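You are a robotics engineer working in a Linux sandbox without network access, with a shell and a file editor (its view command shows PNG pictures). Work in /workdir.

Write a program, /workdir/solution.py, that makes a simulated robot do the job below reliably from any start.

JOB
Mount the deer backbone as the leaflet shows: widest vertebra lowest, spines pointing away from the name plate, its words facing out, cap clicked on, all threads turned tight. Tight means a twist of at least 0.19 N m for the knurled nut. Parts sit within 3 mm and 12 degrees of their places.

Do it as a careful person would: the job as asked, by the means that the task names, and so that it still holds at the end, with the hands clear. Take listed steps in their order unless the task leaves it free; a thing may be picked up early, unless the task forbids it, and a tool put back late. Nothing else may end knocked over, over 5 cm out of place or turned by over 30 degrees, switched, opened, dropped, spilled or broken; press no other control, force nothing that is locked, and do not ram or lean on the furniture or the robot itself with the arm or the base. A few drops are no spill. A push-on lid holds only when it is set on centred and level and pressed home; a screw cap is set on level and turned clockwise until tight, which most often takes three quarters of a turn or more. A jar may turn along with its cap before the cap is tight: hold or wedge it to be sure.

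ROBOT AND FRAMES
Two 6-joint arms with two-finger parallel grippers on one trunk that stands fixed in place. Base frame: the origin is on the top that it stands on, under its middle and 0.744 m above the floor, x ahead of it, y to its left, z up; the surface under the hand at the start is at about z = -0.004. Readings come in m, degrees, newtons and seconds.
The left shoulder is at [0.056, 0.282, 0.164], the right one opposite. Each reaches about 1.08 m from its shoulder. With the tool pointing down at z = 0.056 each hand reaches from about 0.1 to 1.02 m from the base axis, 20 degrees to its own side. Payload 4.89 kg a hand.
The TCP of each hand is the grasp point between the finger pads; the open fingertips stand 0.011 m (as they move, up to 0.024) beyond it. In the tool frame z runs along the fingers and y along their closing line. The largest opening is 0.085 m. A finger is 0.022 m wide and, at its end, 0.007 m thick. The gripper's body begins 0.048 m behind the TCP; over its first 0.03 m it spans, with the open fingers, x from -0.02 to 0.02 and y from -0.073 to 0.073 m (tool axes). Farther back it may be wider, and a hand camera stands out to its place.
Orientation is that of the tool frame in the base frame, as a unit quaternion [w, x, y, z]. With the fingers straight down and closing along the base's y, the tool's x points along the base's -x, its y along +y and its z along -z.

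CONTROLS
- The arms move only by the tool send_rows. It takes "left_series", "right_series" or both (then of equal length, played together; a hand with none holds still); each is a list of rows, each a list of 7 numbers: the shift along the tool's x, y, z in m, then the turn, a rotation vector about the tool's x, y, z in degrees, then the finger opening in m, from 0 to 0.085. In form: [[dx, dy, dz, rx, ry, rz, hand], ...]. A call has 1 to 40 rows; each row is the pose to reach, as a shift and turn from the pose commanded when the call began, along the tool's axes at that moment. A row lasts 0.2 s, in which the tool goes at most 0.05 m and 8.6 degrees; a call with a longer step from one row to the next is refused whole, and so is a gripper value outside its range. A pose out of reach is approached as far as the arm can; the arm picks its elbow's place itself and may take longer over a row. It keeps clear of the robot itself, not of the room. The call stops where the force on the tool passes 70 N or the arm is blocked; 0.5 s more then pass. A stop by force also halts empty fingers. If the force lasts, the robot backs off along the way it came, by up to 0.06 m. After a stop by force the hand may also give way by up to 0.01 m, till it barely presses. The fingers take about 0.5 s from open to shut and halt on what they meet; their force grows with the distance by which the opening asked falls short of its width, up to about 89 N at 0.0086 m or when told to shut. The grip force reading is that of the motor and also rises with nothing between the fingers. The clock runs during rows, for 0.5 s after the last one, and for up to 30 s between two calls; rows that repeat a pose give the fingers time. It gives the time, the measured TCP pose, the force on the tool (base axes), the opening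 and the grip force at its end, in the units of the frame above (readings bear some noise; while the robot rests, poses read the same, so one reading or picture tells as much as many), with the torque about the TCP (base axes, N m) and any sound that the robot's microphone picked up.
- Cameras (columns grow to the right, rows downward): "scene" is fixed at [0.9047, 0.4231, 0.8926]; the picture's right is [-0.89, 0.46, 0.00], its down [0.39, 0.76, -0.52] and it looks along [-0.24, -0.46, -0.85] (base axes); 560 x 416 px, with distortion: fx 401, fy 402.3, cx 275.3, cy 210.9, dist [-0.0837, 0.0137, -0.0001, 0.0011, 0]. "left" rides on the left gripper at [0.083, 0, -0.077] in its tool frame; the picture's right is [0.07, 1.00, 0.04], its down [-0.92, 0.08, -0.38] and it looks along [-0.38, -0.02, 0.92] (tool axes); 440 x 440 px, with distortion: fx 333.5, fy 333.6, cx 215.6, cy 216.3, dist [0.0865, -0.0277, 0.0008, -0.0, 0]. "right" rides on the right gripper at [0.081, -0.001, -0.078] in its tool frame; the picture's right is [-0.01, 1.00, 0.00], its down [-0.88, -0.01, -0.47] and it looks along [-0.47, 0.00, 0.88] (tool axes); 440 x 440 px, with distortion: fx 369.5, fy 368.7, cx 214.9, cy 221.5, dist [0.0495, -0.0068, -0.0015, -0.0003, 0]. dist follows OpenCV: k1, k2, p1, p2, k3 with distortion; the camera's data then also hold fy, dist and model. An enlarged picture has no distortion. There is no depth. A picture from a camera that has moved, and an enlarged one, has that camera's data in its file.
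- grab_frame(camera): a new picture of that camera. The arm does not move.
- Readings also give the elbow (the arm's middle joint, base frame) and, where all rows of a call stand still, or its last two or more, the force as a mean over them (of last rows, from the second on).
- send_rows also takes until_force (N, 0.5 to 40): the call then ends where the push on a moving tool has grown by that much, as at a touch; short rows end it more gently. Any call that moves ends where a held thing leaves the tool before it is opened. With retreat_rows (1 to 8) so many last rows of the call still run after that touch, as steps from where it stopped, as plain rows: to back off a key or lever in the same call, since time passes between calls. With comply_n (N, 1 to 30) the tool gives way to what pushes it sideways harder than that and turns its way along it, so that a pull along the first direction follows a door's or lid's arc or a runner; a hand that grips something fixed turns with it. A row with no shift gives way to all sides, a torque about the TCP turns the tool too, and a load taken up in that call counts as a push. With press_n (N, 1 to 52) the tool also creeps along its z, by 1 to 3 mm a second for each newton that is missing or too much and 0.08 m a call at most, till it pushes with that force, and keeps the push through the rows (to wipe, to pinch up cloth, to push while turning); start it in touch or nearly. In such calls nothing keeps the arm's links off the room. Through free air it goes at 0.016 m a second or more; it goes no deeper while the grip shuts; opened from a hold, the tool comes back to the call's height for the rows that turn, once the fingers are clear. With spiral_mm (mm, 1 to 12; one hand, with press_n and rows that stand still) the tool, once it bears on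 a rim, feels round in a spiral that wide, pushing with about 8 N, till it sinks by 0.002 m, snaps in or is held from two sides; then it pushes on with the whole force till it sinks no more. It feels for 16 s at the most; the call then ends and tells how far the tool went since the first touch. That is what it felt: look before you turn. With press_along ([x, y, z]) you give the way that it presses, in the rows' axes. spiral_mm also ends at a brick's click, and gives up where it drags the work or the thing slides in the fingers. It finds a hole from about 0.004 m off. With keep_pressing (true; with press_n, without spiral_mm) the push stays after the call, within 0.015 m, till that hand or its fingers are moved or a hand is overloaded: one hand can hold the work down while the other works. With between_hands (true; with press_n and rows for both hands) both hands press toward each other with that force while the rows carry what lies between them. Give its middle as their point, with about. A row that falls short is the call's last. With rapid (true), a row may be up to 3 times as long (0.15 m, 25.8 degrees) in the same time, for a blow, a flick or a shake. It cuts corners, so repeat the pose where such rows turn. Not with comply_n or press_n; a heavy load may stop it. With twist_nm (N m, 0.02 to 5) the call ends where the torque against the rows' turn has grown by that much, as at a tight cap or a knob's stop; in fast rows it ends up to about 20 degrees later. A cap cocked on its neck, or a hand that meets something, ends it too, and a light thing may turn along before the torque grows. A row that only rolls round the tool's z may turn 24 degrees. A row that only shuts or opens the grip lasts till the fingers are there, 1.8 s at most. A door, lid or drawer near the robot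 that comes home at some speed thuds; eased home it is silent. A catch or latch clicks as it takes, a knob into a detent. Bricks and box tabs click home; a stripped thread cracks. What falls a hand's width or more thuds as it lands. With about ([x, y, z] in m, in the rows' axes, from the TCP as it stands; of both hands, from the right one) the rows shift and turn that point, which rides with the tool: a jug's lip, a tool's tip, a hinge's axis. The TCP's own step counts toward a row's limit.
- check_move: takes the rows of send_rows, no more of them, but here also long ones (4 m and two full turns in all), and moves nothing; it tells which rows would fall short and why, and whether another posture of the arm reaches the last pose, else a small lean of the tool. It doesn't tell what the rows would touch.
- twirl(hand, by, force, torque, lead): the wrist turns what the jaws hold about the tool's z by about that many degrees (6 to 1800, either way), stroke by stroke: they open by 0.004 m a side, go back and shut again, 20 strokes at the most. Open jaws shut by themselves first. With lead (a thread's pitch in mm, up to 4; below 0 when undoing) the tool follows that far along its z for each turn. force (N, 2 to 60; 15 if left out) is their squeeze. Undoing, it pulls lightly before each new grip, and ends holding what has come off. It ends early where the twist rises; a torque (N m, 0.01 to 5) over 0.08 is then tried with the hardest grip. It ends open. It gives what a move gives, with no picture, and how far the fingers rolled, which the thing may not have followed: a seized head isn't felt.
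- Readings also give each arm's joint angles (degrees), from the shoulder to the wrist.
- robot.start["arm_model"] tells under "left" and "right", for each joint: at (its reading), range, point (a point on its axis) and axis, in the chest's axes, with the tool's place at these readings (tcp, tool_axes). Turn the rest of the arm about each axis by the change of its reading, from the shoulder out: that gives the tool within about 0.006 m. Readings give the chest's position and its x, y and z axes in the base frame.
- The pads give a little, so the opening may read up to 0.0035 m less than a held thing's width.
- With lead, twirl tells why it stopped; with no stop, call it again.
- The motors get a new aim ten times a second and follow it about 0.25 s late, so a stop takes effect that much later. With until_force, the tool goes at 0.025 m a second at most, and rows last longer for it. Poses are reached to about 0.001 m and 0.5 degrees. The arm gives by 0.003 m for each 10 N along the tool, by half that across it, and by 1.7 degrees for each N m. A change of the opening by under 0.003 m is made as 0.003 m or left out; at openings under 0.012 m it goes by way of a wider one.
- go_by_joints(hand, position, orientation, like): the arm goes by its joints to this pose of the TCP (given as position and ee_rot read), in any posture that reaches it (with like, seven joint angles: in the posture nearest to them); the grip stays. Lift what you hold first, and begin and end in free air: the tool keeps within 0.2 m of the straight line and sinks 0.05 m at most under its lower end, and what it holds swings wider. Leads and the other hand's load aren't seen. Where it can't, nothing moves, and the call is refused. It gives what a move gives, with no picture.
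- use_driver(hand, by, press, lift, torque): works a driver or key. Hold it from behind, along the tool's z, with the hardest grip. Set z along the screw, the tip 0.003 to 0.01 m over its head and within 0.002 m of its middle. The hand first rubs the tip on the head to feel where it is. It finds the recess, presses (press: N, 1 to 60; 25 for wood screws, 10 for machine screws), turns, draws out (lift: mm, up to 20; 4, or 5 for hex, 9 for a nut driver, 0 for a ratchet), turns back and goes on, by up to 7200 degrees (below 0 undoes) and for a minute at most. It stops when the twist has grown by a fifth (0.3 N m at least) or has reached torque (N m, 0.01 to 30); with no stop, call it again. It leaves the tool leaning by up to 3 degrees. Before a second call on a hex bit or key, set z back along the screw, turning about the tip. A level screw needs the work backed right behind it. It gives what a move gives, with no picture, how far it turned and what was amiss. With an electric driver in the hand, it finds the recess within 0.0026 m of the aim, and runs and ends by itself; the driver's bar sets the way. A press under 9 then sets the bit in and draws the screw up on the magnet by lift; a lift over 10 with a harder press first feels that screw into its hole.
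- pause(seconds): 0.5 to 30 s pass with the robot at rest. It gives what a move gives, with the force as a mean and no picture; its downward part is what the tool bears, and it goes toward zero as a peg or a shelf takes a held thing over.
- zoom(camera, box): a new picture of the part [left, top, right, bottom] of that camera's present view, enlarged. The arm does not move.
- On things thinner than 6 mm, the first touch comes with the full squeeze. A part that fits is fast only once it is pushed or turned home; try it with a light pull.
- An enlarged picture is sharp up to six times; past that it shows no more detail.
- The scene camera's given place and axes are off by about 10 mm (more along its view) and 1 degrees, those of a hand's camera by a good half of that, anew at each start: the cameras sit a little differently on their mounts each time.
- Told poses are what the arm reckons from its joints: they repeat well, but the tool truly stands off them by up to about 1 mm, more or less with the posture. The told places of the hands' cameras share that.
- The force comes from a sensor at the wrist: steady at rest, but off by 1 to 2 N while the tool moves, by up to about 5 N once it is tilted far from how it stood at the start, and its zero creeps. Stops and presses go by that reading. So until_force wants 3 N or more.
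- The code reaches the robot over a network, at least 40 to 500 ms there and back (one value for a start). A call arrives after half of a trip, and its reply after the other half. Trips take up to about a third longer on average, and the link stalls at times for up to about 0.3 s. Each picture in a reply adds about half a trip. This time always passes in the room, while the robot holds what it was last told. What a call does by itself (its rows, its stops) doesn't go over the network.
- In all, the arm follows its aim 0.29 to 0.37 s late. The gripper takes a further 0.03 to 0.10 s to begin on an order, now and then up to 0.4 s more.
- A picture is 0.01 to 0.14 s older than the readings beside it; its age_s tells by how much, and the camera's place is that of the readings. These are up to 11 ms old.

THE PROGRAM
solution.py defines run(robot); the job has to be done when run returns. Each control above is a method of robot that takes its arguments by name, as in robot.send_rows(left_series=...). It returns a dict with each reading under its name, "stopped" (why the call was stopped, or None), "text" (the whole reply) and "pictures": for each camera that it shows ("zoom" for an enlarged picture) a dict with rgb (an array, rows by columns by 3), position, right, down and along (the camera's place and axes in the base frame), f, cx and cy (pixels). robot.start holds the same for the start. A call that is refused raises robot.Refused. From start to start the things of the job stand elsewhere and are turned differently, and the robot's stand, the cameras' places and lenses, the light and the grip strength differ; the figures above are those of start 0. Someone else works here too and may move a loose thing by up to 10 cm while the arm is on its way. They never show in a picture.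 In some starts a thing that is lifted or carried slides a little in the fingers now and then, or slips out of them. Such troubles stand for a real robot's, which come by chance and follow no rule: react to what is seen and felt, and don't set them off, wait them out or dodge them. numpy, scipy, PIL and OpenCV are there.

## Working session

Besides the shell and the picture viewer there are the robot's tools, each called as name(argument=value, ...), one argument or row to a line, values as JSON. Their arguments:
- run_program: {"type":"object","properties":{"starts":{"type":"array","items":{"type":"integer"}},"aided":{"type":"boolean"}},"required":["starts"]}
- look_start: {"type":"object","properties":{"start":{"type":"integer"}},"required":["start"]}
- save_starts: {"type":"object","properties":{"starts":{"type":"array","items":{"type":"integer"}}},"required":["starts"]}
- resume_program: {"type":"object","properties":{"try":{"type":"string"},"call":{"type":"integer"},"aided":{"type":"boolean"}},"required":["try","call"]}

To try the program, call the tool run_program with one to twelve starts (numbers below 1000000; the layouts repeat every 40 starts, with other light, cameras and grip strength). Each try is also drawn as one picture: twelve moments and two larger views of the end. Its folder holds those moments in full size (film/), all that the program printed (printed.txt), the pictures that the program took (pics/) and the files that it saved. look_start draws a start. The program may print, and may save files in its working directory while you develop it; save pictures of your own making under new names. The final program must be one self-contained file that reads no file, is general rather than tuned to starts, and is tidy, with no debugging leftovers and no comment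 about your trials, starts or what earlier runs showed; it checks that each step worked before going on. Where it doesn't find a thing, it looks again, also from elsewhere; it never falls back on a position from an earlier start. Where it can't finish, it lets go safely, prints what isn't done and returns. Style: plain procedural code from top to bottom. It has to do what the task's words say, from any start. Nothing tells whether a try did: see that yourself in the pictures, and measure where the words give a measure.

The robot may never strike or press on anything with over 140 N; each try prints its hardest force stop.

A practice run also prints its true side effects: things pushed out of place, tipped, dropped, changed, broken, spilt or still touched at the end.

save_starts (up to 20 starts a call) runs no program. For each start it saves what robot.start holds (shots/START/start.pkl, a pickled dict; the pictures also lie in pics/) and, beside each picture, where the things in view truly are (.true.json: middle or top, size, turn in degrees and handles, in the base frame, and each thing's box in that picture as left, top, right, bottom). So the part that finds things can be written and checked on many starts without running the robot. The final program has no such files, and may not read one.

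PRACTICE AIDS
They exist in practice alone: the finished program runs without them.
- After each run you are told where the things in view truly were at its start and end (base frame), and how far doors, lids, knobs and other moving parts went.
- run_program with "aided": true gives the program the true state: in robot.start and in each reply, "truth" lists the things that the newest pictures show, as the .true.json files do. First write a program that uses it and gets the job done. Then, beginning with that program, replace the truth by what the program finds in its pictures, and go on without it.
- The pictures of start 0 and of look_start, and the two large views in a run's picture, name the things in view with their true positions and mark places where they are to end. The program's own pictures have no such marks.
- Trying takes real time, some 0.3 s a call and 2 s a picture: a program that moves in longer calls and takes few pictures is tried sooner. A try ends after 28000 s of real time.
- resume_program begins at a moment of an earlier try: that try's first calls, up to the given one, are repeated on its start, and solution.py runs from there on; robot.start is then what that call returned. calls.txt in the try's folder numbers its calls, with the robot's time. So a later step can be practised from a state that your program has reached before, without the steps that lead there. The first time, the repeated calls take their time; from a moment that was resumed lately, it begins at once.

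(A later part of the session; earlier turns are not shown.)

```bash
cd /workdir && cat src/d_look.py src/e_fit.py src/f_find.py
```

```text
# ---------------------------------------------------------------- taking pictures

def told_camera(picture):
    axes = np.column_stack([picture['right'], picture['down'], picture['along']])
    return frame(Rotation.from_matrix(axes).as_matrix(), picture['position'])


def camera(view):
    return view['told'] @ state['correction'][view['hand']]


def camera_now(hand):
    return tool(hand) @ state['mount'][hand] @ state['correction'][hand]


def project(view, points, pose=None):
    local = carry(inverse(camera(view) if pose is None else pose), points)
    return view['centre'] + view['f'] * local[..., :2] / np.maximum(local[..., 2:], 1e-3)


def take(hand, point=None, radius=None):
    """An undistorted picture of a ball round the point, or of all that the hand's camera sees."""
    lens = state['lens'][hand]
    rows, columns = lens['rgb'].shape[:2]
    box = [0, 0, columns, rows]
    if point is not None:
        local = carry(inverse(camera_now(hand)), point)
        ray = local[:2] / local[2]
        pixel = np.array([lens['cx'], lens['cy']]) + lens['f'] * ray * (1 + lens['dist'][0] * ray @ ray)
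        half = np.clip(lens['f'] * radius / local[2], rows / 12, rows / 2)
        pixel = np.clip(pixel, half, [columns - half, rows - half])
        box = [int(round(value)) for value in (*(pixel - half), *(pixel + half))]
    picture = call('zoom', camera=hand, box=box)['pictures']['zoom']
    return develop({'hand': hand, 'rgb': np.asarray(picture['rgb'], np.uint8), 'f': picture['f'],
                    'told': told_camera(picture), 'centre': np.array([picture['cx'], picture['cy']]),
                    'tool': tool(hand), 'gap': opening(hand)})


def develop(view):
    """Add the picture's tones, with its colours stressed, and the mask of what the gripper leaves open."""
    rgb = view['rgb'].astype(np.float32)
    view['tones'] = 255 * (rgb / 255) ** 0.75 @ np.float32([[0.4, 1.0, 0.4], [0.5, -1.0, 0.4], [0.3, 0, -0.8]])
    mask = np.ones(rgb.shape[:2], np.uint8)
    for box in hand_boxes(min(view['gap'], WIDE_OPEN))[[0, 1, 2, 4, 5, 6]]:
        corners = project(view, carry(view['tool'], box_corners([box])))
        cv2.fillConvexPoly(mask, cv2.convexHull(np.clip(corners, -9999, 9999).astype(np.int32)), 0)
    view['open'], view['cache'] = mask > 0, {}
    return view


def viewpoint(hand, point, distance, slant, azimuth, tilt):
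    """The tool pose that puts the camera at this distance from the point, this many degrees off straight above it."""
    attitude = hand_down((0, 0, 0), azimuth, tilt)
    eye = point + carry(turn(EZ, azimuth) @ turn(EY, slant), distance * EZ)
    return shift(*(eye - (attitude @ state['mount'][hand] @ state['correction'][hand])[:3, 3])) @ attitude


def look(hand, point, radius, distance, slants=(0, 15, 30), azimuths=range(0, 360, 20)):
    """Bring the camera over the point and take a picture; None if the arm cannot get there."""
    for slant, tilt in itertools.product(slants, (22, 12)):
        poses = [viewpoint(hand, point, distance, slant, azimuth, tilt - slant) for azimuth in azimuths]
        poses.sort(key=lambda pose: effort(hand, pose) + abs(wrist_roll(hand, pose)) / 90)
        if travel(hand, poses, 0.012):
            return take(hand, point if radius else None, radius)
    return None


# ---------------------------------------------------------------- fitting shapes to pictures

CAMERA_DOUBT = np.r_[np.full(3, 7 * MM), np.full(3, np.radians(0.8))]
POSTURE_DOUBT = 0.3 * MM


def hidden_by(thing, points, eye):
    """Which points the thing's solids hide from the eye, all in the thing's frame."""
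    form, scale = shape_of(thing), scale_of(thing)
    normals, offsets = form['planes'][:, :3].astype(np.float32), form['planes'][:, 3] * scale + 0.1 * MM
    here = points.astype(np.float32) @ normals.T + offsets.astype(np.float32)
    change = (normals @ eye + offsets).astype(np.float32) - here
    crossing = -here / np.where(change == 0, 1e-9, change)
    enters = np.maximum.reduceat(np.where(change < 0, crossing, 0), form['firsts'], axis=1)
    leaves = np.minimum.reduceat(np.where(change >= 0, crossing, 1), form['firsts'], axis=1)
    return (np.maximum(enters, 0) < leaves).any(1)


def outline(thing, pose, view, count=260, others=()):
    """Points on the edges that the thing would show in this view, with their pixels and the edges' normals there."""
    form, scale = shape_of(thing), scale_of(thing)
    eye = carry(inverse(pose), camera(view)[:3, 3])
    facing = (form['planes'] @ np.r_[eye / scale, 1] > 0)[form['sides']]
    edges = [form['edges'][(facing[:, 0] != facing[:, 1]) | (facing[:, 0] & form['creases'])]]
    lifts = [np.zeros((len(edges[0]), 3))]
    for loop, normal, depth in form['marks']:
        if unit(eye - loop[0, 0] * scale) @ normal > (0.6 if depth else 0.2):
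            edges.append(loop)
            lifts.append(np.tile(normal * depth, (len(loop), 1)))
    first_mark, edges, lifts = len(edges[0]), np.concatenate(edges) * scale, np.concatenate(lifts)
    along = edges[:, 1] - edges[:, 0]
    ends = np.r_[0, np.cumsum(np.linalg.norm(unit(edges[:, 1] - eye) - unit(edges[:, 0] - eye), axis=1))]
    rows, columns = view['open'].shape
    step = min(ends[-1] / count, 4 * rows / count / view['f'])
    share, index = np.modf(np.interp(np.arange(step / 2, ends[-1], step), ends, np.arange(len(ends))))
    index = index.astype(int)
    local = edges[index, 0] + share[:, None] * along[index]
    points = carry(pose, local)
    pixels = project(view, points)
    shown = ((pixels > 2) & (pixels < [columns - 3, rows - 3])).all(1)
    shown[shown] = view['open'][tuple(pixels[shown, ::-1].astype(int).T)]
    in_view = shown.mean()
    shown[shown] = ~hidden_by(thing, (local + lifts[index])[shown], eye)
    for other, place in others:
        back = inverse(place)
        shown[shown] = ~hidden_by(other, carry(back, points[shown]), carry(back @ pose, eye))
    tangents = unit(project(view, carry(pose, local + 1e-4 * unit(along[index]))[shown]) - pixels[shown])
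    return {'points': points[shown], 'pixels': pixels[shown], 'normals': tangents[:, ::-1] * [1, -1],
            'marks': index[shown] >= first_mark, 'in_view': in_view}


def pixels_per_metre(view, point):
    return view['f'] / max(carry(inverse(camera(view)), point)[2], 0.03)


def gradients(image, blur):
    image = cv2.GaussianBlur(image.astype(np.float32), (0, 0), blur)
    return cv2.Sobel(image, -1, 1, 0, scale=1 / 8), cv2.Sobel(image, -1, 0, 1, scale=1 / 8)


def edge_maps(view, shrink):
    """For each of twelve directions, how clearly the shrunk picture shows an edge across it."""
    cache = view['cache']
    if shrink not in cache:
        dx, dy = gradients(cv2.resize(view['tones'], None, fx=1 / shrink, fy=1 / shrink, interpolation=cv2.INTER_AREA), 0.7)
        xx, xy, yy = (dx * dx).sum(2), (dx * dy).sum(2), (dy * dy).sum(2)
        floor = 1.2 * np.sqrt(np.percentile(xx + yy, 35))
        across = [np.sqrt(np.maximum(xx * np.cos(a) ** 2 + xy * np.sin(2 * a) + yy * np.sin(a) ** 2, 0))
                  for a in np.arange(12, dtype=np.float32) * np.float32(np.pi / 12)]
        clear = [np.maximum(across[k] - 1.5 * across[k - 6] - floor, 0) for k in range(12)]
        cache[shrink] = np.array([cv2.GaussianBlur(edge / (edge + 4 + floor), (0, 0), 0.7) for edge in clear])
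    return cache[shrink]


def best_shift(view, edge, reach, grain):
    """The shift in pixels, by up to reach metres, that lays these edges best on the picture, and how well."""
    if len(edge['points']) < 12:
        return np.zeros(2), 0.0
    density = pixels_per_metre(view, edge['points'].mean(0))
    shrink = int(np.clip(round(grain * density), 1, 8))
    span = int(np.clip(reach * density / shrink, 2, 90))
    cache = view['cache']
    if (shrink, span) not in cache:
        padded = np.pad(edge_maps(view, shrink), ((0, 0), (span, span + 1), (span, span + 1)), constant_values=0.05)
        cache[shrink, span] = sliding_window_view(padded, (2 * span + 1, 2 * span + 1), (1, 2))
    columns, rows = ((edge['pixels'] + 0.5) / shrink).astype(int).T
    directions = np.round(np.arctan2(edge['normals'][:, 1], edge['normals'][:, 0]) * 12 / np.pi).astype(int) % 12
    scores = cache[shrink, span][directions, rows, columns].mean(0)
    row, column = np.unravel_index(scores.argmax(), scores.shape)
    return shrink * (np.array([column, row]) - span), scores.max()


def edge_offsets(view, pixels, normals, spread):
    """How far along each normal the picture shows the likeliest edge, and how clear that edge is (0 to 1)."""
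    cache = view['cache']
    if 'slopes' not in cache:
        cache['slopes'] = gradients(view['tones'], 1.1)
        cache['noise'] = np.percentile(np.linalg.norm(cache['slopes'][0], axis=2), 40)
    steps = np.arange(-int(2.5 * spread) - 2, int(2.5 * spread) + 3)
    tangents = normals[:, ::-1] * [1, -1]
    spots = pixels[:, None] + steps[:, None] * normals[:, None]
    dx, dy = (sum(cv2.remap(slope, (spots + side * tangents[:, None]).astype(np.float32), None, cv2.INTER_LINEAR)
                  for side in (-2, 0, 2)) / 3 for slope in cache['slopes'])
    across, along = (np.linalg.norm(dx * way[:, None, :1] + dy * way[:, None, 1:], axis=2) for way in (normals, tangents))
    strength = np.maximum(across - 1.5 * along - 1.3 * cache['noise'], 0)[:, 1:-1]
    before, here, after = across[:, :-2], across[:, 1:-1], across[:, 2:]
    clear = np.where((here > before) & (here >= after), strength / (strength + 0.5 + cache['noise']), 0)
    places = steps[1:-1] + np.clip(0.5 * (before - after) / np.minimum(before - 2 * here + after, -1e-6), -0.5, 0.5)
    best = np.arange(len(pixels)), (clear * np.exp(-0.5 * (places / spread) ** 2)).argmax(1)
    return places[best], clear[best]


def backing(edge, weights):
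    """How well an outline is seen, from 0 to 1. The worst of its sides, directions and marks counts for half."""
    offsets = edge['pixels'] - edge['pixels'].mean(0)
    main = np.linalg.eigh(edge['normals'].T @ edge['normals'])[1]
    groups = [*(offsets @ main > 0).T, np.abs(edge['normals'] @ main[:, 0]) > 0.7, edge['marks']]
    return (weights.mean() + min(weights[side].mean() for group in groups for side in (group, ~group) if side.sum() > 4)) / 2


def fit(thing, guess, views, doubt, reach=0.0, others=(), calibrate=(), scale_doubt=0.0):
    """Lay the thing's shape on the views. Gives its pose and, for each view, the share of its edges that are seen.

    doubt is how far the guess may be off: along x, y and z in m, then about x, y and z in degrees. With reach, each
    view is first searched that far round the guess. The cameras named in calibrate and the kit's scale are corrected too.
    """
    grain = shape_of(thing)['grain']
    doubts = np.r_[doubt[:3], np.radians(doubt[3:]), scale_doubt,
                   np.concatenate([CAMERA_DOUBT * (hand in calibrate) for hand in HANDS]),
                   np.full(2 * len(views), POSTURE_DOUBT * (len(views) > 1))]
    pose, moved = guess.copy(), np.zeros(len(doubts))
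    for spread in ([None] if reach else []) + [2.2 * grain, 1.6 * grain, 1.1 * grain, 0.8 * grain, 0.6 * grain, 0.5 * grain, 0.5 * grain]:
        pivot = carry(pose, middle(thing))
        matrices, misses, support = [np.eye(len(doubts))], [-moved], []
        for number, view in enumerate(views):
            edge = outline(thing, pose, view, others=others)
            if len(edge['points']) < 12:
                support.append(0.0)
                continue
            lens, normals = camera(view), edge['normals']
            first = next(k for k, earlier in enumerate(views) if np.allclose(earlier['told'], view['told'], atol=3e-4))
            own = slice(19 + 2 * first, 21 + 2 * first)
            local = carry(inverse(lens), edge['points'])
            density = view['f'] / local[:, 2]
            if spread is None:
                offsets, weights = normals @ best_shift(view, edge, reach, grain)[0], np.ones(len(normals))
            else:
                pixels = edge['pixels'] + density[:, None] * (moved * doubts)[own]
                width = np.clip(spread * np.median(density), 1.2, 16)
                offsets, clear = edge_offsets(view, pixels, normals, width)
                weights = clear * np.exp(-0.5 * (offsets / width) ** 2)
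                support.append(backing(edge, weights))
            pull = np.c_[normals, -(normals * local[:, :2]).sum(1) / local[:, 2]]
            world = pull @ lens[:3, :3].T
            matrix = np.zeros((len(normals), len(doubts)))
            matrix[:, :7] = np.c_[world, np.cross(edge['points'] - pivot, world),
                                  (world * (edge['points'] - pose[:3, 3])).sum(1)]
            column = 7 + 6 * HANDS.index(view['hand'])
            matrix[:, column:column + 6] = -np.c_[pull, np.cross(local, pull)]
            matrix[:, own] = normals
            trust = np.sqrt(weights) / np.maximum(grain, 1.5 / density)
            matrices.append(matrix * doubts * trust[:, None])
            misses.append(offsets / density * trust)
        matrix, miss = np.vstack(matrices), np.concatenate(misses)
        change = np.linalg.solve(matrix.T @ matrix, matrix.T @ miss)
        moved += change
        change *= doubts
        pose = shift(*(pivot + change[:3])) @ turn(change[3:6], np.degrees(1)) @ shift(*-pivot) @ pose
        state['scale'] *= 1 + change[6]
        for hand, part in zip(HANDS, (change[7:13], change[13:19])):
            state['correction'][hand] = state['correction'][hand] @ shift(*part[:3]) @ turn(part[3:], np.degrees(1))
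    return pose, np.array(support)


# ---------------------------------------------------------------- finding things in pictures

def on_level(view, pixels, z):
    """Where the rays through these pixels meet the level z."""
    lens = camera(view)
    rays = np.insert((pixels - view['centre']) / view['f'], 2, 1, -1) @ lens[:3, :3].T
    return lens[:3, 3] + rays * (z - lens[2, 3]) / np.minimum(rays[..., 2:], -0.05)


def matches(thing, guesses, view, reach, grain):
    """Each guess moved along the table to where its edges match the view best, with its score; the best first."""
    found = []
    for guess in guesses:
        edge = outline(thing, guess, view, count=130)
        pixels, score = best_shift(view, edge, reach, grain)
        point = centre(thing, guess)
        move = on_level(view, project(view, point) + pixels, point[2]) - point
        found.append((score * np.sqrt(edge['in_view']), shift(*move) @ guess))
    return sorted(found, key=lambda entry: -entry[0])


def patch(view, mask):
    """The view reduced to the outline of the mask's largest patch."""
    mask = cv2.morphologyEx((mask & view['open']).astype(np.uint8), cv2.MORPH_CLOSE, np.ones((3, 3)))
    mask = cv2.morphologyEx(ndimage.binary_fill_holes(mask).astype(np.uint8), cv2.MORPH_OPEN, np.ones((7, 7)))
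    labels, _ = ndimage.label(mask)
    mask = labels == 1 + np.bincount(labels.ravel(), minlength=2)[1:].argmax()
    return dict(view, tones=np.dstack([np.float32(60) * mask] * 3), mask=mask, cache={})


def green_patch(view):
    red, green, blue = cv2.GaussianBlur(view['rgb'].astype(np.float32), (0, 0), 0.8).transpose(2, 0, 1)
    return patch(view, (green > red) & (green > 0.54 * (red + blue)) & (green < 170))


def white_patch(view):
    pale = view['rgb'].min(2)
    return patch(view, pale > 0.7 * np.percentile(pale, 98))


def find_board(views):
    """The board's pose, from the green in the views; None if it isn't there."""
    views = [green_patch(view) for view in views]
    points = np.vstack([on_level(view, np.argwhere(view['mask'])[::5, ::-1], state['board_z']) for view in views])
    if len(points) < 500:
        return None
    (x, y), (width, depth), yaw = cv2.minAreaRect(points[:, :2].astype(np.float32))
    pose = upright([x, y, state['board_z']], yaw if width > depth else yaw + 90)
    for reach in (0.08, 0.0):
        pose, support = fit(things['board'], pose, views, (0.05, 0.05, 0, 0, 0, 3), reach)
    return pose if support.max() > 0.5 else None


def find_leaflet(views, near=None):
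    """The leaflet's pose, from the white in the views; None if it isn't there. It faces the board from the robot's side."""
    leaflet, board, views = things['leaflet'], things['board']['pose'], [white_patch(view) for view in views]
    if near is None:
        near = board @ turn(EZ, 180 * (board[0, 1] > 0)) @ shift(y=size(things['board'])[1] / 2 + 0.06)
    near = upright([*near[:2, 3], state['board_z'] - BOARD_THICKNESS], heading(near[:3, 0]))
    guesses = [near @ shift(x, y) @ turn(EZ, yaw)
               for x in np.arange(-0.2, 0.21, 0.04) for y in (-0.04, 0, 0.04) for yaw in range(-16, 17, 4)]
    found = [fit(leaflet, pose, views, (0.03, 0.03, 0, 0, 0, 5), 0.03)
             for view in views for _, pose in matches(leaflet, guesses, view, 0.03, 7 * MM)[:3]]
    pose, support = max(found, key=lambda entry: entry[1].sum())
    return pose if support.max() > 0.5 else None


def spots(view):
    """Pixels at which the view shows something small on or near the board, the most striking first."""
    blur = 6 * MM * pixels_per_metre(view, on_level(view, view['centre'], state['board_z']))
    dx, dy = gradients(view['tones'], 1.0)
    damping = np.sqrt((dx * dx + dy * dy).sum(2) + 25)
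    xx, xy, yy = (cv2.GaussianBlur((a * b).sum(2) / damping, (0, 0), blur) for a, b in ((dx, dx), (dx, dy), (dy, dy)))
    corners = (xx + yy) / 2 - np.hypot((xx - yy) / 2, xy)
    peaks = (corners == ndimage.maximum_filter(corners, int(5 * blur))) & (corners > 2.5 * np.median(corners))
    peaks &= ndimage.minimum_filter(view['open'], int(4 * blur), mode='constant')
    pixels = np.argwhere(peaks)[np.argsort(-corners[peaks]), ::-1]
    return pixels[beyond_board(on_level(view, pixels, state['board_z'])) < 0.13]


# The ways in which each kind may rest: turned about its x and then about its y by so many degrees.
RESTS = {'stand': [(0, 0)], 'holder': [(0, 0)], 'disc': [(0, 0), (20, 0)], 'cap': [(90, 0), (70, 0), (110, 0), (0, 0)],
         'nut': [(0, 0), (18, 0), (36, 0), (54, 0), (72, 0), (90, 0)], 'plate': [(0, 0), (90, 0), (-90, 0)],
         'bone': [(0, 0), (90, 0), (-90, 40), (-90, -40)]}
ROUND = ('disc', 'nut', 'cap')
SEEN = 0.5


def resting_poses(thing, view, pixel):
    """Every way in which the thing may rest where the view shows this pixel."""
    kind, poses = thing['kind'], []
    step = {'stand': 4, 'holder': 6, 'plate': 6, 'bone': 10, 'cap': 15}.get(kind, 30)
    for about_x, about_y in RESTS[kind]:
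        rest = turn(EY, about_y) @ turn(EX, about_x) @ shift(*-middle(thing))
        rise = -cloud_of(thing, rest)[:, 2].min()
        point = on_level(view, pixel, state['board_z'] + min(rise, 0.03))
        point[2] = ground(point) + rise + 0.005 * (kind == 'disc')
        poses += [upright(point, yaw) @ rest for yaw in range(0, 360 if about_x or kind not in ROUND else 1, step)]
    return poses


def neighbours(thing, point):
    """The things that may hide this one at this point, with their poses."""
    return [(other, other['pose']) for other in placed('leaflet')
            if other is not thing and np.linalg.norm((centre(other) - point)[:2]) < 0.06 + max(size(other)[:2]) / 2]


def legibility(view, pose):
    """How well the plate's face at this pose shows its two lines of words, from -1 to 1."""
    if unit(camera(view)[:3, 3] - pose[:3, 3]) @ pose[:3, 1] > -0.2:
        return -1.0
    x, z = np.meshgrid(np.arange(-24, 24, 0.25), np.arange(11.5, 27, 0.25))
    pixels = project(view, carry(pose, np.dstack([x, np.full_like(x, -1.5), z]) * MM * state['scale']))
    face = cv2.remap(view['rgb'], pixels.astype(np.float32), None, cv2.INTER_LINEAR, borderMode=cv2.BORDER_REPLICATE)
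    words = (np.abs(x) < 11.4) & (z > 21) | (np.abs(x) < 18) & (np.abs(z - 14.4) < 2.2)
    bands = [(ndimage.gaussian_filter(image, (3, 8)) - ndimage.gaussian_filter(image, 14)).ravel()
             for image in (-np.log(face.sum(2) + 20.0), 1.0 * words)]
    return unit(bands[0]) @ unit(bands[1])


def is_black(view, point):
    column, row = np.clip(project(view, point), 6, np.subtract(view['open'].shape[::-1], 7)).astype(int)
    colour = np.percentile(view['rgb'][row - 6:row + 7, column - 6:column + 7], 30, axis=(0, 1))
    return colour.max() < 130 and np.ptp(colour) < 0.4 * colour.max() + 4


def settle(thing, guess, views, reach=0.0):
    """Fit a thing that rests on the table. It is taken to be level unless a lean fits clearly better."""
    kind, others = thing['kind'], neighbours(thing, centre(thing, guess))
    if kind == 'plate' and lean(guess[:3, 2]) < 45:
        others.append((things['holder'], guess))
    rise, tip = (0.001, 0) if kind in ('stand', 'holder') else (0.002, 2) if kind == 'plate' else (0.005, 9)
    pose, support = fit(thing, guess, views, (0.01, 0.01, rise, tip, tip, 8), reach, others)
    if tip and lean(pose[:3, 2]) < 14:
        level = upright(centre(thing, pose), heading(pose[:3, 0])) @ shift(*-middle(thing))
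        level, level_support = fit(thing, level, views, (0.003, 0.003, rise, 0, 0, 8), 0.0, others)
        if lean(pose[:3, 2]) < 3 or level_support.mean() > support.mean() - 0.03:
            pose, support = level, level_support
    return pose, support


def best_fit(thing, guesses, view, reach, tries):
    """Fit the thing from the likeliest of the guesses: how well it is seen, and its pose."""
    found = []
    for _, guess in matches(thing, guesses, view, reach, 2.2 * shape_of(thing)['grain'])[:tries]:
        pose, support = settle(thing, guess, [view], 0.003)
        if thing['kind'] == 'plate':
            support = (support + 2 * legibility(view, pose)) / 3
        if thing['kind'] == 'cap' and not is_black(view, centre(thing, pose)):
            support /= 2
        found.append((support[0] * min(1, 1.3 * outline(thing, pose, view)['in_view']), pose))
    return max(found, key=lambda entry: entry[0])


def recognise(kinds, view, pixel, reach):
    """What the view may show near this pixel, the likeliest first: how well it is seen, its kind and rank, its pose."""
    found = []
    for kind in kinds:
        model = {'kind': kind, 'rank': 3}
        score, pose = best_fit(model, resting_poses(model, view, pixel), view, reach, 8 if kind == 'plate' else 3)
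        found.append((score, model, pose))
        if kind == 'bone' and score > 0.2:
            top = pose @ shift(z=size(model)[2])
            leans = [np.eye(4)] + [turn(axis, 9) for axis in ring(1, 0, 8)]
            for rank in range(6):
                bone = {'kind': kind, 'rank': rank}
                score, pose = best_fit(bone, [top @ tipped @ shift(z=-size(bone)[2]) for tipped in leans], view, 0.004, 2)
                found.append((score, bone, pose))
    found = [entry for entry in found if entry[0] > (0.62 if entry[1]['kind'] in ('disc', 'holder') else SEEN)]
    return sorted(found, key=lambda entry: -entry[0] + 0.15 * (entry[1]['kind'] in ROUND))
```

```bash
cd /workdir && cat src/g_survey.py src/h_plan.py
```

```text
# ---------------------------------------------------------------- getting to know the place

STACK = [name for number in range(1, 7) for name in (f'vertebra {number}', f'cork disc {number}')][:-1] + ['nut']
PARTS = STACK + ['cap', 'name plate']


def wake_up(robot):
    start = robot.start
    state.clear()
    state.update(robot=robot, read={key: value for key, value in start.items() if key.startswith(HANDS)},
                 board_z=0.005, scale=1.0, load=dict.fromkeys(HANDS), lens={}, mount={}, correction={}, stand_z={})
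    state['shoulder'] = {hand: np.add(start['chest position'], start['arm_model'][hand]['point'][0]) for hand in HANDS}
    state['aim'] = {hand: tool(hand) for hand in HANDS}
    state['gap'] = dict.fromkeys(HANDS, WIDE_OPEN)
    for hand in HANDS:
        state['lens'][hand] = start['pictures'].get(hand) or call('grab_frame', camera=hand)['pictures'][hand]
        state['mount'][hand] = inverse(tool(hand)) @ told_camera(state['lens'][hand])
        state['correction'][hand] = np.eye(4)
    things.clear()
    for number, name in enumerate(PARTS + ['stand', 'holder', 'board', 'leaflet']):
        kind = {'vertebra': 'bone', 'cork': 'disc', 'name': 'plate'}.get(name.split()[0], name)
        things[name] = {'name': name, 'kind': kind, 'rank': number // 2, 'pose': None, 'mounted': False, 'failed': []}


def lose(thing, near=None):
    """Forget where a thing is, but for where to look first."""
    if near is not None or thing['pose'] is not None:
        thing['last'] = np.r_[(centre(thing) if near is None else near)[:2], state['board_z']]
    thing['pose'] = None


def note(found):
    """Give the places of what was recognised to the things that fit, unless something else is known to be there."""
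    news = False
    for _, model, pose in found:
        kind, point = model['kind'], centre(model, pose)
        stacked = {kind, 'pedestal', *{'plate': ['holder'], 'holder': ['plate']}.get(kind, [])} - {kind}
        if any(np.linalg.norm((centre(other) - point)[:2]) < 0.016 for other in placed() if other['kind'] not in stacked):
            continue
        for thing in things.values():
            if thing['kind'] == kind and not thing['mounted'] and (
                    thing['rank'] == model['rank'] if kind == 'bone' else thing['pose'] is None):
                put(thing, pose)
                news = True
                break
    return news


def put(thing, pose):
    """Note a thing's pose. The stand takes along what is on it; a round thing that leans is rolled till its x is level."""
    if thing['kind'] == 'stand':
        for part in things.values():
            if part['mounted']:
                part['pose'] = pose @ seat(part)
    elif thing['kind'] in ROUND and 1 < lean(pose[:3, 2]) < 179:
        level = unit(cross(EZ, pose[:3, 2]))
        pose = frame(np.column_stack([level, cross(pose[:3, 2], level), pose[:3, 2]]), pose[:3, 3])
    thing['pose'] = pose


def seat(part):
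    """Where a part belongs, in the stand's frame."""
    if part['kind'] == 'plate':
        return shift(0, SLOT_Y * state['scale'], SLOT_FLOOR * state['scale'])
    if part['kind'] == 'cap':
        return shift(z=(ROD_TOP - CAP_LOOSE) * state['scale'])
    return shift(z=COLLAR_TOP * state['scale'] + sum(size(things[name])[2] for name in STACK[:STACK.index(part['name'])]))


def rod_tip():
    return carry(things['stand']['pose'], [0, 0, ROD_TOP * state['scale']])


def overview():
    """Find the board and the leaflet from high above, with the upper arms drawn back."""
    views = []
    for swerve in (15, -15, 45):
        for hand in HANDS:
            swing = SIDE[hand] * heading(wrist_axes(hand, tool(hand)[:3, 3], -EZ)[0])
            place = waiting_pose(hand, swing, height=0.4)[:3, 3] + 0.07 * EX
            slide(hand, hand_down(place, SIDE[hand] * (90 - swerve)))
            views.append(take(hand))
        things['board']['pose'] = find_board(views)
        if things['board']['pose'] is not None:
            things['leaflet']['pose'] = find_leaflet(views)
        if things['leaflet']['pose'] is not None:
            return views
    raise Trouble('the board and the leaflet were not both found')


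def explained(view, pixel):
    """Whether a known thing lies at this pixel."""
    for thing in placed():
        distances = np.linalg.norm(project(view, cloud_of(thing, thing['pose'])[:, :3]) - pixel, axis=1)
        if distances.min() < KINDS[thing['kind']][2] * pixels_per_metre(view, centre(thing)):
            if thing['kind'] not in ('holder', 'pedestal'):
                return True
    return False


def scan(view, point, within, wanted):
    """Enlarge what strikes the eye in this view near the point, and note what it turns out to be."""
    kinds = ['stand'] if things['stand']['pose'] is None else ['bone', 'disc', 'nut', 'cap', 'plate', 'holder']
    fruitless = 0
    for pixel in spots(view):
        spot = on_level(view, pixel, state['board_z'] + 0.015)
        if fruitless == 6 or all(thing['pose'] is not None for thing in wanted):
            break
        if np.linalg.norm(spot - point) < within and not explained(view, pixel):
            close = take(view['hand'], spot, 0.11 if kinds == ['stand'] else 0.075)
            fruitless += not note(recognise(kinds, close, project(close, spot), 0.035))


def lookouts(wanted):
    """Where to look for these things: point, distance, slants and azimuths of the camera."""
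    board, anywhere = things['board']['pose'], range(0, 360, 20)
    thirds = sorted((carry(board, [x, 0, 0]) for x in (0, -0.28, 0.28)), key=lambda point: -point[1])
    lasts = [thing['last'] for thing in wanted if 'last' in thing]
    for point in lasts + (thirds[1:2] if things['stand']['pose'] is None else []) + thirds:
        yield point, 0.48, (0, 15, 30), anywhere
    for side in (-90, 90):
        if things['name plate']['pose'] is None and things['holder']['pose'] is not None:
            azimuth = heading(things['holder']['pose'][:3, 0]) + side
            yield centre(things['holder']), 0.38, (28, 20), [azimuth + swerve for swerve in (-30, -15, 0, 15, 30)]
    for azimuth, point in itertools.product((180, 60, 300), lasts + thirds):
        yield point, 0.42, (25, 15), range(azimuth - 40, azimuth + 41, 20)


def search(*names):
    """Look for these things, from ever new places, till all are found. Gives the views."""
    wanted, views = [things[name] for name in names], []
    for point, distance, slants, azimuths in lookouts(wanted):
        if all(thing['pose'] is not None for thing in wanted):
            break
        for hand in sorted(HANDS, key=lambda hand: hand not in state['stand_z']):
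            state['gap'][hand] = WIDE_OPEN
            view = look(hand, point, None, distance, slants, azimuths)
            if view:
                views.append(view)
                scan(view, point, 0.3, wanted)
                break
    missing = [thing['name'] for thing in wanted if thing['pose'] is None]
    if missing:
        raise Trouble('not found: ' + ', '.join(missing))
    return views


def on_stand():
    return [(thing, thing['pose']) for thing in placed() if thing['mounted']]


def calibrate(hand):
    """Look at the stand from all round. That tells where the hand's camera truly sits and, the first time, the scale."""
    stand, first = things['stand'], not state['stand_z']
    tip, foot = rod_tip(), stand['pose'][:3, 3] + 0.02 * EZ
    state['gap'][hand] = WIDE_OPEN
    wide, close = [look(hand, foot, 0.1, 0.42)], []
    for roll, tilts in ((-125, (0, -18, 18)), (-35, (-20, 20, 0)), (55, (0, 18, -18)), (145, (20, -20, 0))):
        azimuth = heading(rolled_pose(hand, tip + 0.05 * EZ, -EZ, roll)[:3, 0])
        if travel(hand, [viewpoint(hand, tip, 0.16, 21 - 0.6 * tilt, azimuth + swerve, tilt)
                         for tilt in tilts for swerve in (0, -20, 20, -40, 40)], 0.015):
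            wide += [take(hand), take(hand, foot, 0.09)]
            close.append(take(hand, tip - 0.015 * EZ, 0.03))
    wide, before = [view for view in wide if view], (state['correction'][hand], state['scale'])
    pose = stand['pose']
    for views, reach in ((wide, 0.02), (wide, 0.004), (wide + close, 0.004)):
        others = [(part, pose @ seat(part)) for part, _ in on_stand()]
        pose, support = fit(stand, pose, views, (0.01, 0.01, 0.01, 0, 0, 2), reach, others, [hand], 0.02 * first)
    if len(close) < 3 or np.median(support) < SEEN:
        state['correction'][hand], state['scale'] = before
        lose(stand)
        raise Trouble('the stand could not be measured')
    put(stand, pose)
    state['stand_z'][hand] = pose[2, 3]
    if first:
        state['board_z'] = things['board']['pose'][2, 3] = pose[2, 3]


def survey():
    """Find everything."""
    views = overview()
    for hand in HANDS * 2:
        try:
            views += search('stand')
            calibrate(hand)
            break
        except Trouble as trouble:
            print('Trying again:', trouble)
    else:
        raise Trouble('the stand could not be measured')
    things['board']['pose'] = refit_board(views, 0.02)
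    views = [view for view in views + search(*PARTS) if view['hand'] == hand]
    things['board']['pose'] = refit_board(views, 0.01)
    pose = find_leaflet(views, things['leaflet']['pose'])
    things['leaflet']['pose'] = things['leaflet']['home'] = things['leaflet']['pose'] if pose is None else pose


def refit_board(views, reach):
    board = things['board']
    pose, support = fit(board, board['pose'], [green_patch(view) for view in views], (reach, reach, 0, 0, 0, 100 * reach), reach)
    return pose if support.max() > SEEN else board['pose']


# ---------------------------------------------------------------- choosing a hand and a grasp

def grasps(part):
    """The ways to hold a part, cheapest first. Each gives the tool's pose in the part's frame.

    A grasp is 'final' if the part can be mounted in it; the others only serve to set it down in a better place.
    """
    kind, (width, depth, height) = part['kind'], size(part)
    all_round = range(0, 360, 15)
    # Where the pads touch, the width there, azimuths, tilts, final tilts, and how far the fingertips go past in mm.
    families = {
        'bone': [(shift(*middle(part)), depth, (0, 180), (0, 25, -25, 45, -45), (0,), (height / 2 / MM - 3, 6)),
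                 (shift(z=height - 2.5 * MM), 0.027 * state['scale'], (60, 90, 120, 240, 270, 300), (0,), (), (4,))],
        'disc': [(shift(z=height / 2), width, all_round, (0, 20, -20), (0,), (6, 3.5, 1.2))],
        'nut': [(shift(z=0.63 * height), width, all_round, (0, 18, -18, 36, -36, 50, -50), (0,), (5.5, 3.5, 2))],
        'cap': [(shift(z=0.45 * height), width, range(0, 360, 30), (-90, -70, -55, -110, 90, 70, 110),
                 (-90, -70, -55), (5.5, 3.5, 2)),
                (shift(z=height / 2) @ turn(EX, -90), height, (0, 180), (0,), (), (5.5, 3.5))],
        'plate': [(shift(z=0.75 * height), width, (-90, 90), (-25, -32, -18, -40, 0, 15, -10, 25, 55), (-25, -32, -18, -40, 55), (7, 2))],
    }[kind]
    options = []
    for touch, span, azimuths, tilts, finals, bites in families:
        for azimuth, tilt, bite, aside, play in itertools.product(azimuths, tilts, bites, (0, 4, -4, 7, -7), (13, 7)):
            pose = touch @ hand_down((0, 0, 0), azimuth, tilt) @ shift(aside * MM, 0, bite * MM - fingertip(span))
            cost = 0.3 * tilts.index(tilt) + 0.8 * bites.index(bite) + 0.25 * abs(aside) + (play < 10) + 2 * (not finals)
            options.append({'pose': pose, 'width': span, 'gap': span + play * MM, 'cost': cost,
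                            'final': tilt in finals and (kind != 'plate' or azimuth * tilt > 0)})
    return sorted(options, key=lambda grasp: grasp['cost'])


def floor_room(part, pose, grasp):
    """How far the fingertips stay above the board or the table while they close on the part at this pose."""
    points = cloud_of(part, pose)[:, :3]
    error = (points[:, 2] - ground(points, -MM)).min()
    tips = [line([-0.011, y, fingertip(gap)], [0.011, y, fingertip(gap)], 0.004)
            for gap in (grasp['gap'], grasp['width']) for side in (-1, 1) for y in side * (gap / 2 + np.array([0, 0.0075]))]
    tips = carry(pose @ grasp['pose'], np.vstack(tips))
    return (tips[:, 2] - ground(tips, 2 * MM)).min() - (error if abs(error) < 3.5 * MM else 0)


def above(pose, height):
    """A tool pose raised between its own fingers: upward, but not along the line on which they close."""
    return shift(*height * unit(EZ - pose[2, 1] * pose[:3, 1])) @ pose


def strain(hand, poses, gap, cloud):
    """How awkward these poses are for the arm; infinite where one is not possible. The leaflet could be moved."""
    room = min(clearance(hand, pose, gap, cloud) for pose in poses)
    roll = abs(wrist_roll(hand, poses[0]))
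    if room < 1.5 * MM or roll > ROLL_LIMIT - 9:
        return np.inf
    reach = np.linalg.norm(poses[0][:2, 3] - state['shoulder'][hand][:2])
    return (max(0, 5 - room / MM) / 2 + (roll / 160) ** 2 / 2 + 6 * max(0, reach - 0.65) + 0.3 * (hand not in state['stand_z'])
            + 3 * hinders(things['leaflet']['pose'], hand, poses))


def hinders(leaflet_pose, hand, poses):
    cloud = cloud_of(things['leaflet'], leaflet_pose)
    return any(-1 < clearance(hand, pose, WIDE_OPEN, cloud) < 6 * MM for pose in poses)


def entry(part):
    """Where a part first meets the rod or the slot, in the stand's frame."""
    return shift(*state['scale'] * np.array([0, SLOT_Y, SLOT_TOP] if part['kind'] == 'plate' else [0, 0, ROD_TOP]))


def way_down(part, grasp_pose):
    """How far the hand can take a part down from its entry: to its seat, or till the rod nears the palm."""
    way = entry(part)[2, 3] - seat(part)[2, 3]
    if part['name'] not in STACK:
        return way
    overhang = max(0, fingertip(size(part)[1]) - grasp_pose[2, 3] + 1.5 * MM)
    return min(way - overhang - (NUT_THREAD + MM) * (part['kind'] == 'nut'), 0.043 + grasp_pose[2, 3])


def spying(part, pose):
    """From the tool's pose at the entry, a pose from which its camera sees both the part and its goal."""
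    aside = {'plate': 0.0, 'cap': 0.0}.get(part['kind'], -0.028) * pose[:3, 0] * [1, 1, 0]
    aside -= {'bone': 0.018, 'plate': 0.005}.get(part['kind'], 0) * things['stand']['pose'][:3, 1]
    return shift(*(aside + (0.022 if part['kind'] == 'plate' else 0.014) * EZ)) @ pose


def mounting_poses(part, grasp_pose, spin):
    pose = things['stand']['pose'] @ entry(part) @ turn(EZ, spin) @ grasp_pose
    return [shift(z=-way_down(part, grasp_pose)) @ pose, spying(part, pose)]


def picking_poses(pose, grasp):
    return [pose @ grasp['pose'], above(pose @ grasp['pose'], 0.06)]


def picking_cost(hand, part, pose, grasp, cloud):
    poses = picking_poses(pose, grasp)
    if lean(-poses[0][:3, 2]) > 65 or abs(poses[0][2, 1]) > 0.4 or floor_room(part, pose, grasp) < 1.4 * MM:
        return np.inf
    failures = sum(hand == earlier and apart(tried, grasp['pose'])[1] < 20 for earlier, tried in part['failed'])
    return grasp['cost'] + 1.5 * failures + strain(hand, poses, grasp['gap'], np.vstack([cloud, cloud_of(part, pose)]))


def mounting_plan(part, pose, endings):
    """The best way to take the part from this pose straight to the stand; None if there is none."""
    cloud, best = obstacles(part['name'], 'leaflet'), None
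    at_stand = obstacles(*PARTS, 'leaflet', 'stand') if part['name'] in STACK else cloud
    for (number, grasp), hand in itertools.product(enumerate(grasps(part)), HANDS):
        limit = best['cost'] if best else 30
        cost = picking_cost(hand, part, pose, grasp, cloud) if grasp['final'] and grasp['cost'] < limit else np.inf
        if cost >= limit:
            continue
        if (number, hand) not in endings:
            endings[number, hand] = min((strain(hand, mounting_poses(part, grasp['pose'], spin), grasp['gap'], at_stand), spin)
                                        for spin in range(0, 360 if part['kind'] in ROUND else 1, 20))
        ending, spin = endings[number, hand]
        if cost + ending < limit:
            best = {'cost': cost + ending, 'hand': hand, 'grasp': grasp, 'spin': spin,
                    'poses': picking_poses(pose, grasp) + mounting_poses(part, grasp['pose'], spin)}
    return best


def free_rests(part, near):
    """Poses in which the part could lie on the board, in the roomiest places near a point."""
    board, cloud = things['board'], obstacles(part['name'])
    places = carry(board['pose'], [[x, y, 0] for x in np.arange(-0.32, 0.33, 0.04) for y in (-0.08, -0.04, 0, 0.04, 0.08)])
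    room = (cdist(places[:, :2], cloud[:, :2]) - cloud[:, 3] - 0.3 * np.minimum(cloud[:, 2], 0.25)).min(1)
    order = np.argsort(0.15 * np.linalg.norm(places - near, axis=1) - np.minimum(room, 0.1))
    rest = turn(EX, RESTS[part['kind']][0][0]) @ shift(*-middle(part))
    rest, chosen = shift(z=-cloud_of(part, rest)[:, 2].min()) @ rest, []
    for place in places[order][room[order] > max(size(part)) / 2 + 0.012]:
        if len(chosen) < 4 and all(np.linalg.norm(place - other) > 0.1 for other in chosen):
            chosen.append(place)
    return [[upright(place, yaw) @ rest for yaw in range(0, 360, 30)] for place in chosen]


def moving_plan(part, endings):
    """A way to set the part down where it can be taken better; None if there is none."""
    cloud = obstacles(part['name'], 'leaflet')
    picks = ((picking_cost(hand, part, part['pose'], grasp, cloud), hand, grasp) for grasp in grasps(part) for hand in HANDS)
    picks = sorted(itertools.islice((pick for pick in picks if pick[0] < 30), 40), key=lambda pick: pick[0])
    for rests in free_rests(part, centre(part)) if picks else []:
        best = None
        for rest in rests:
            onward = mounting_plan(part, rest, endings)
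            for cost, hand, grasp in picks if onward else []:
                limit = best['cost'] if best else 60
                cost += 4 + onward['cost']
                cost += picking_cost(hand, part, rest, grasp, cloud) - grasp['cost'] if cost < limit else 0
                if cost < limit:
                    best = {'cost': cost, 'hand': hand, 'grasp': grasp, 'rest': rest,
                            'poses': picking_poses(part['pose'], grasp) + picking_poses(rest, grasp)}
        if best:
            return best
    return None


def make_plan(part):
    endings = {}
    plans = [mounting_plan(part, part['pose'], endings)]
    if not plans[0] or plans[0]['cost'] > 12:
        plans.append(moving_plan(part, endings))
    if not any(plans):
        raise Trouble(f"no hand can take the {part['name']} where it lies")
    return min(filter(None, plans), key=lambda plan: plan['cost'])
```

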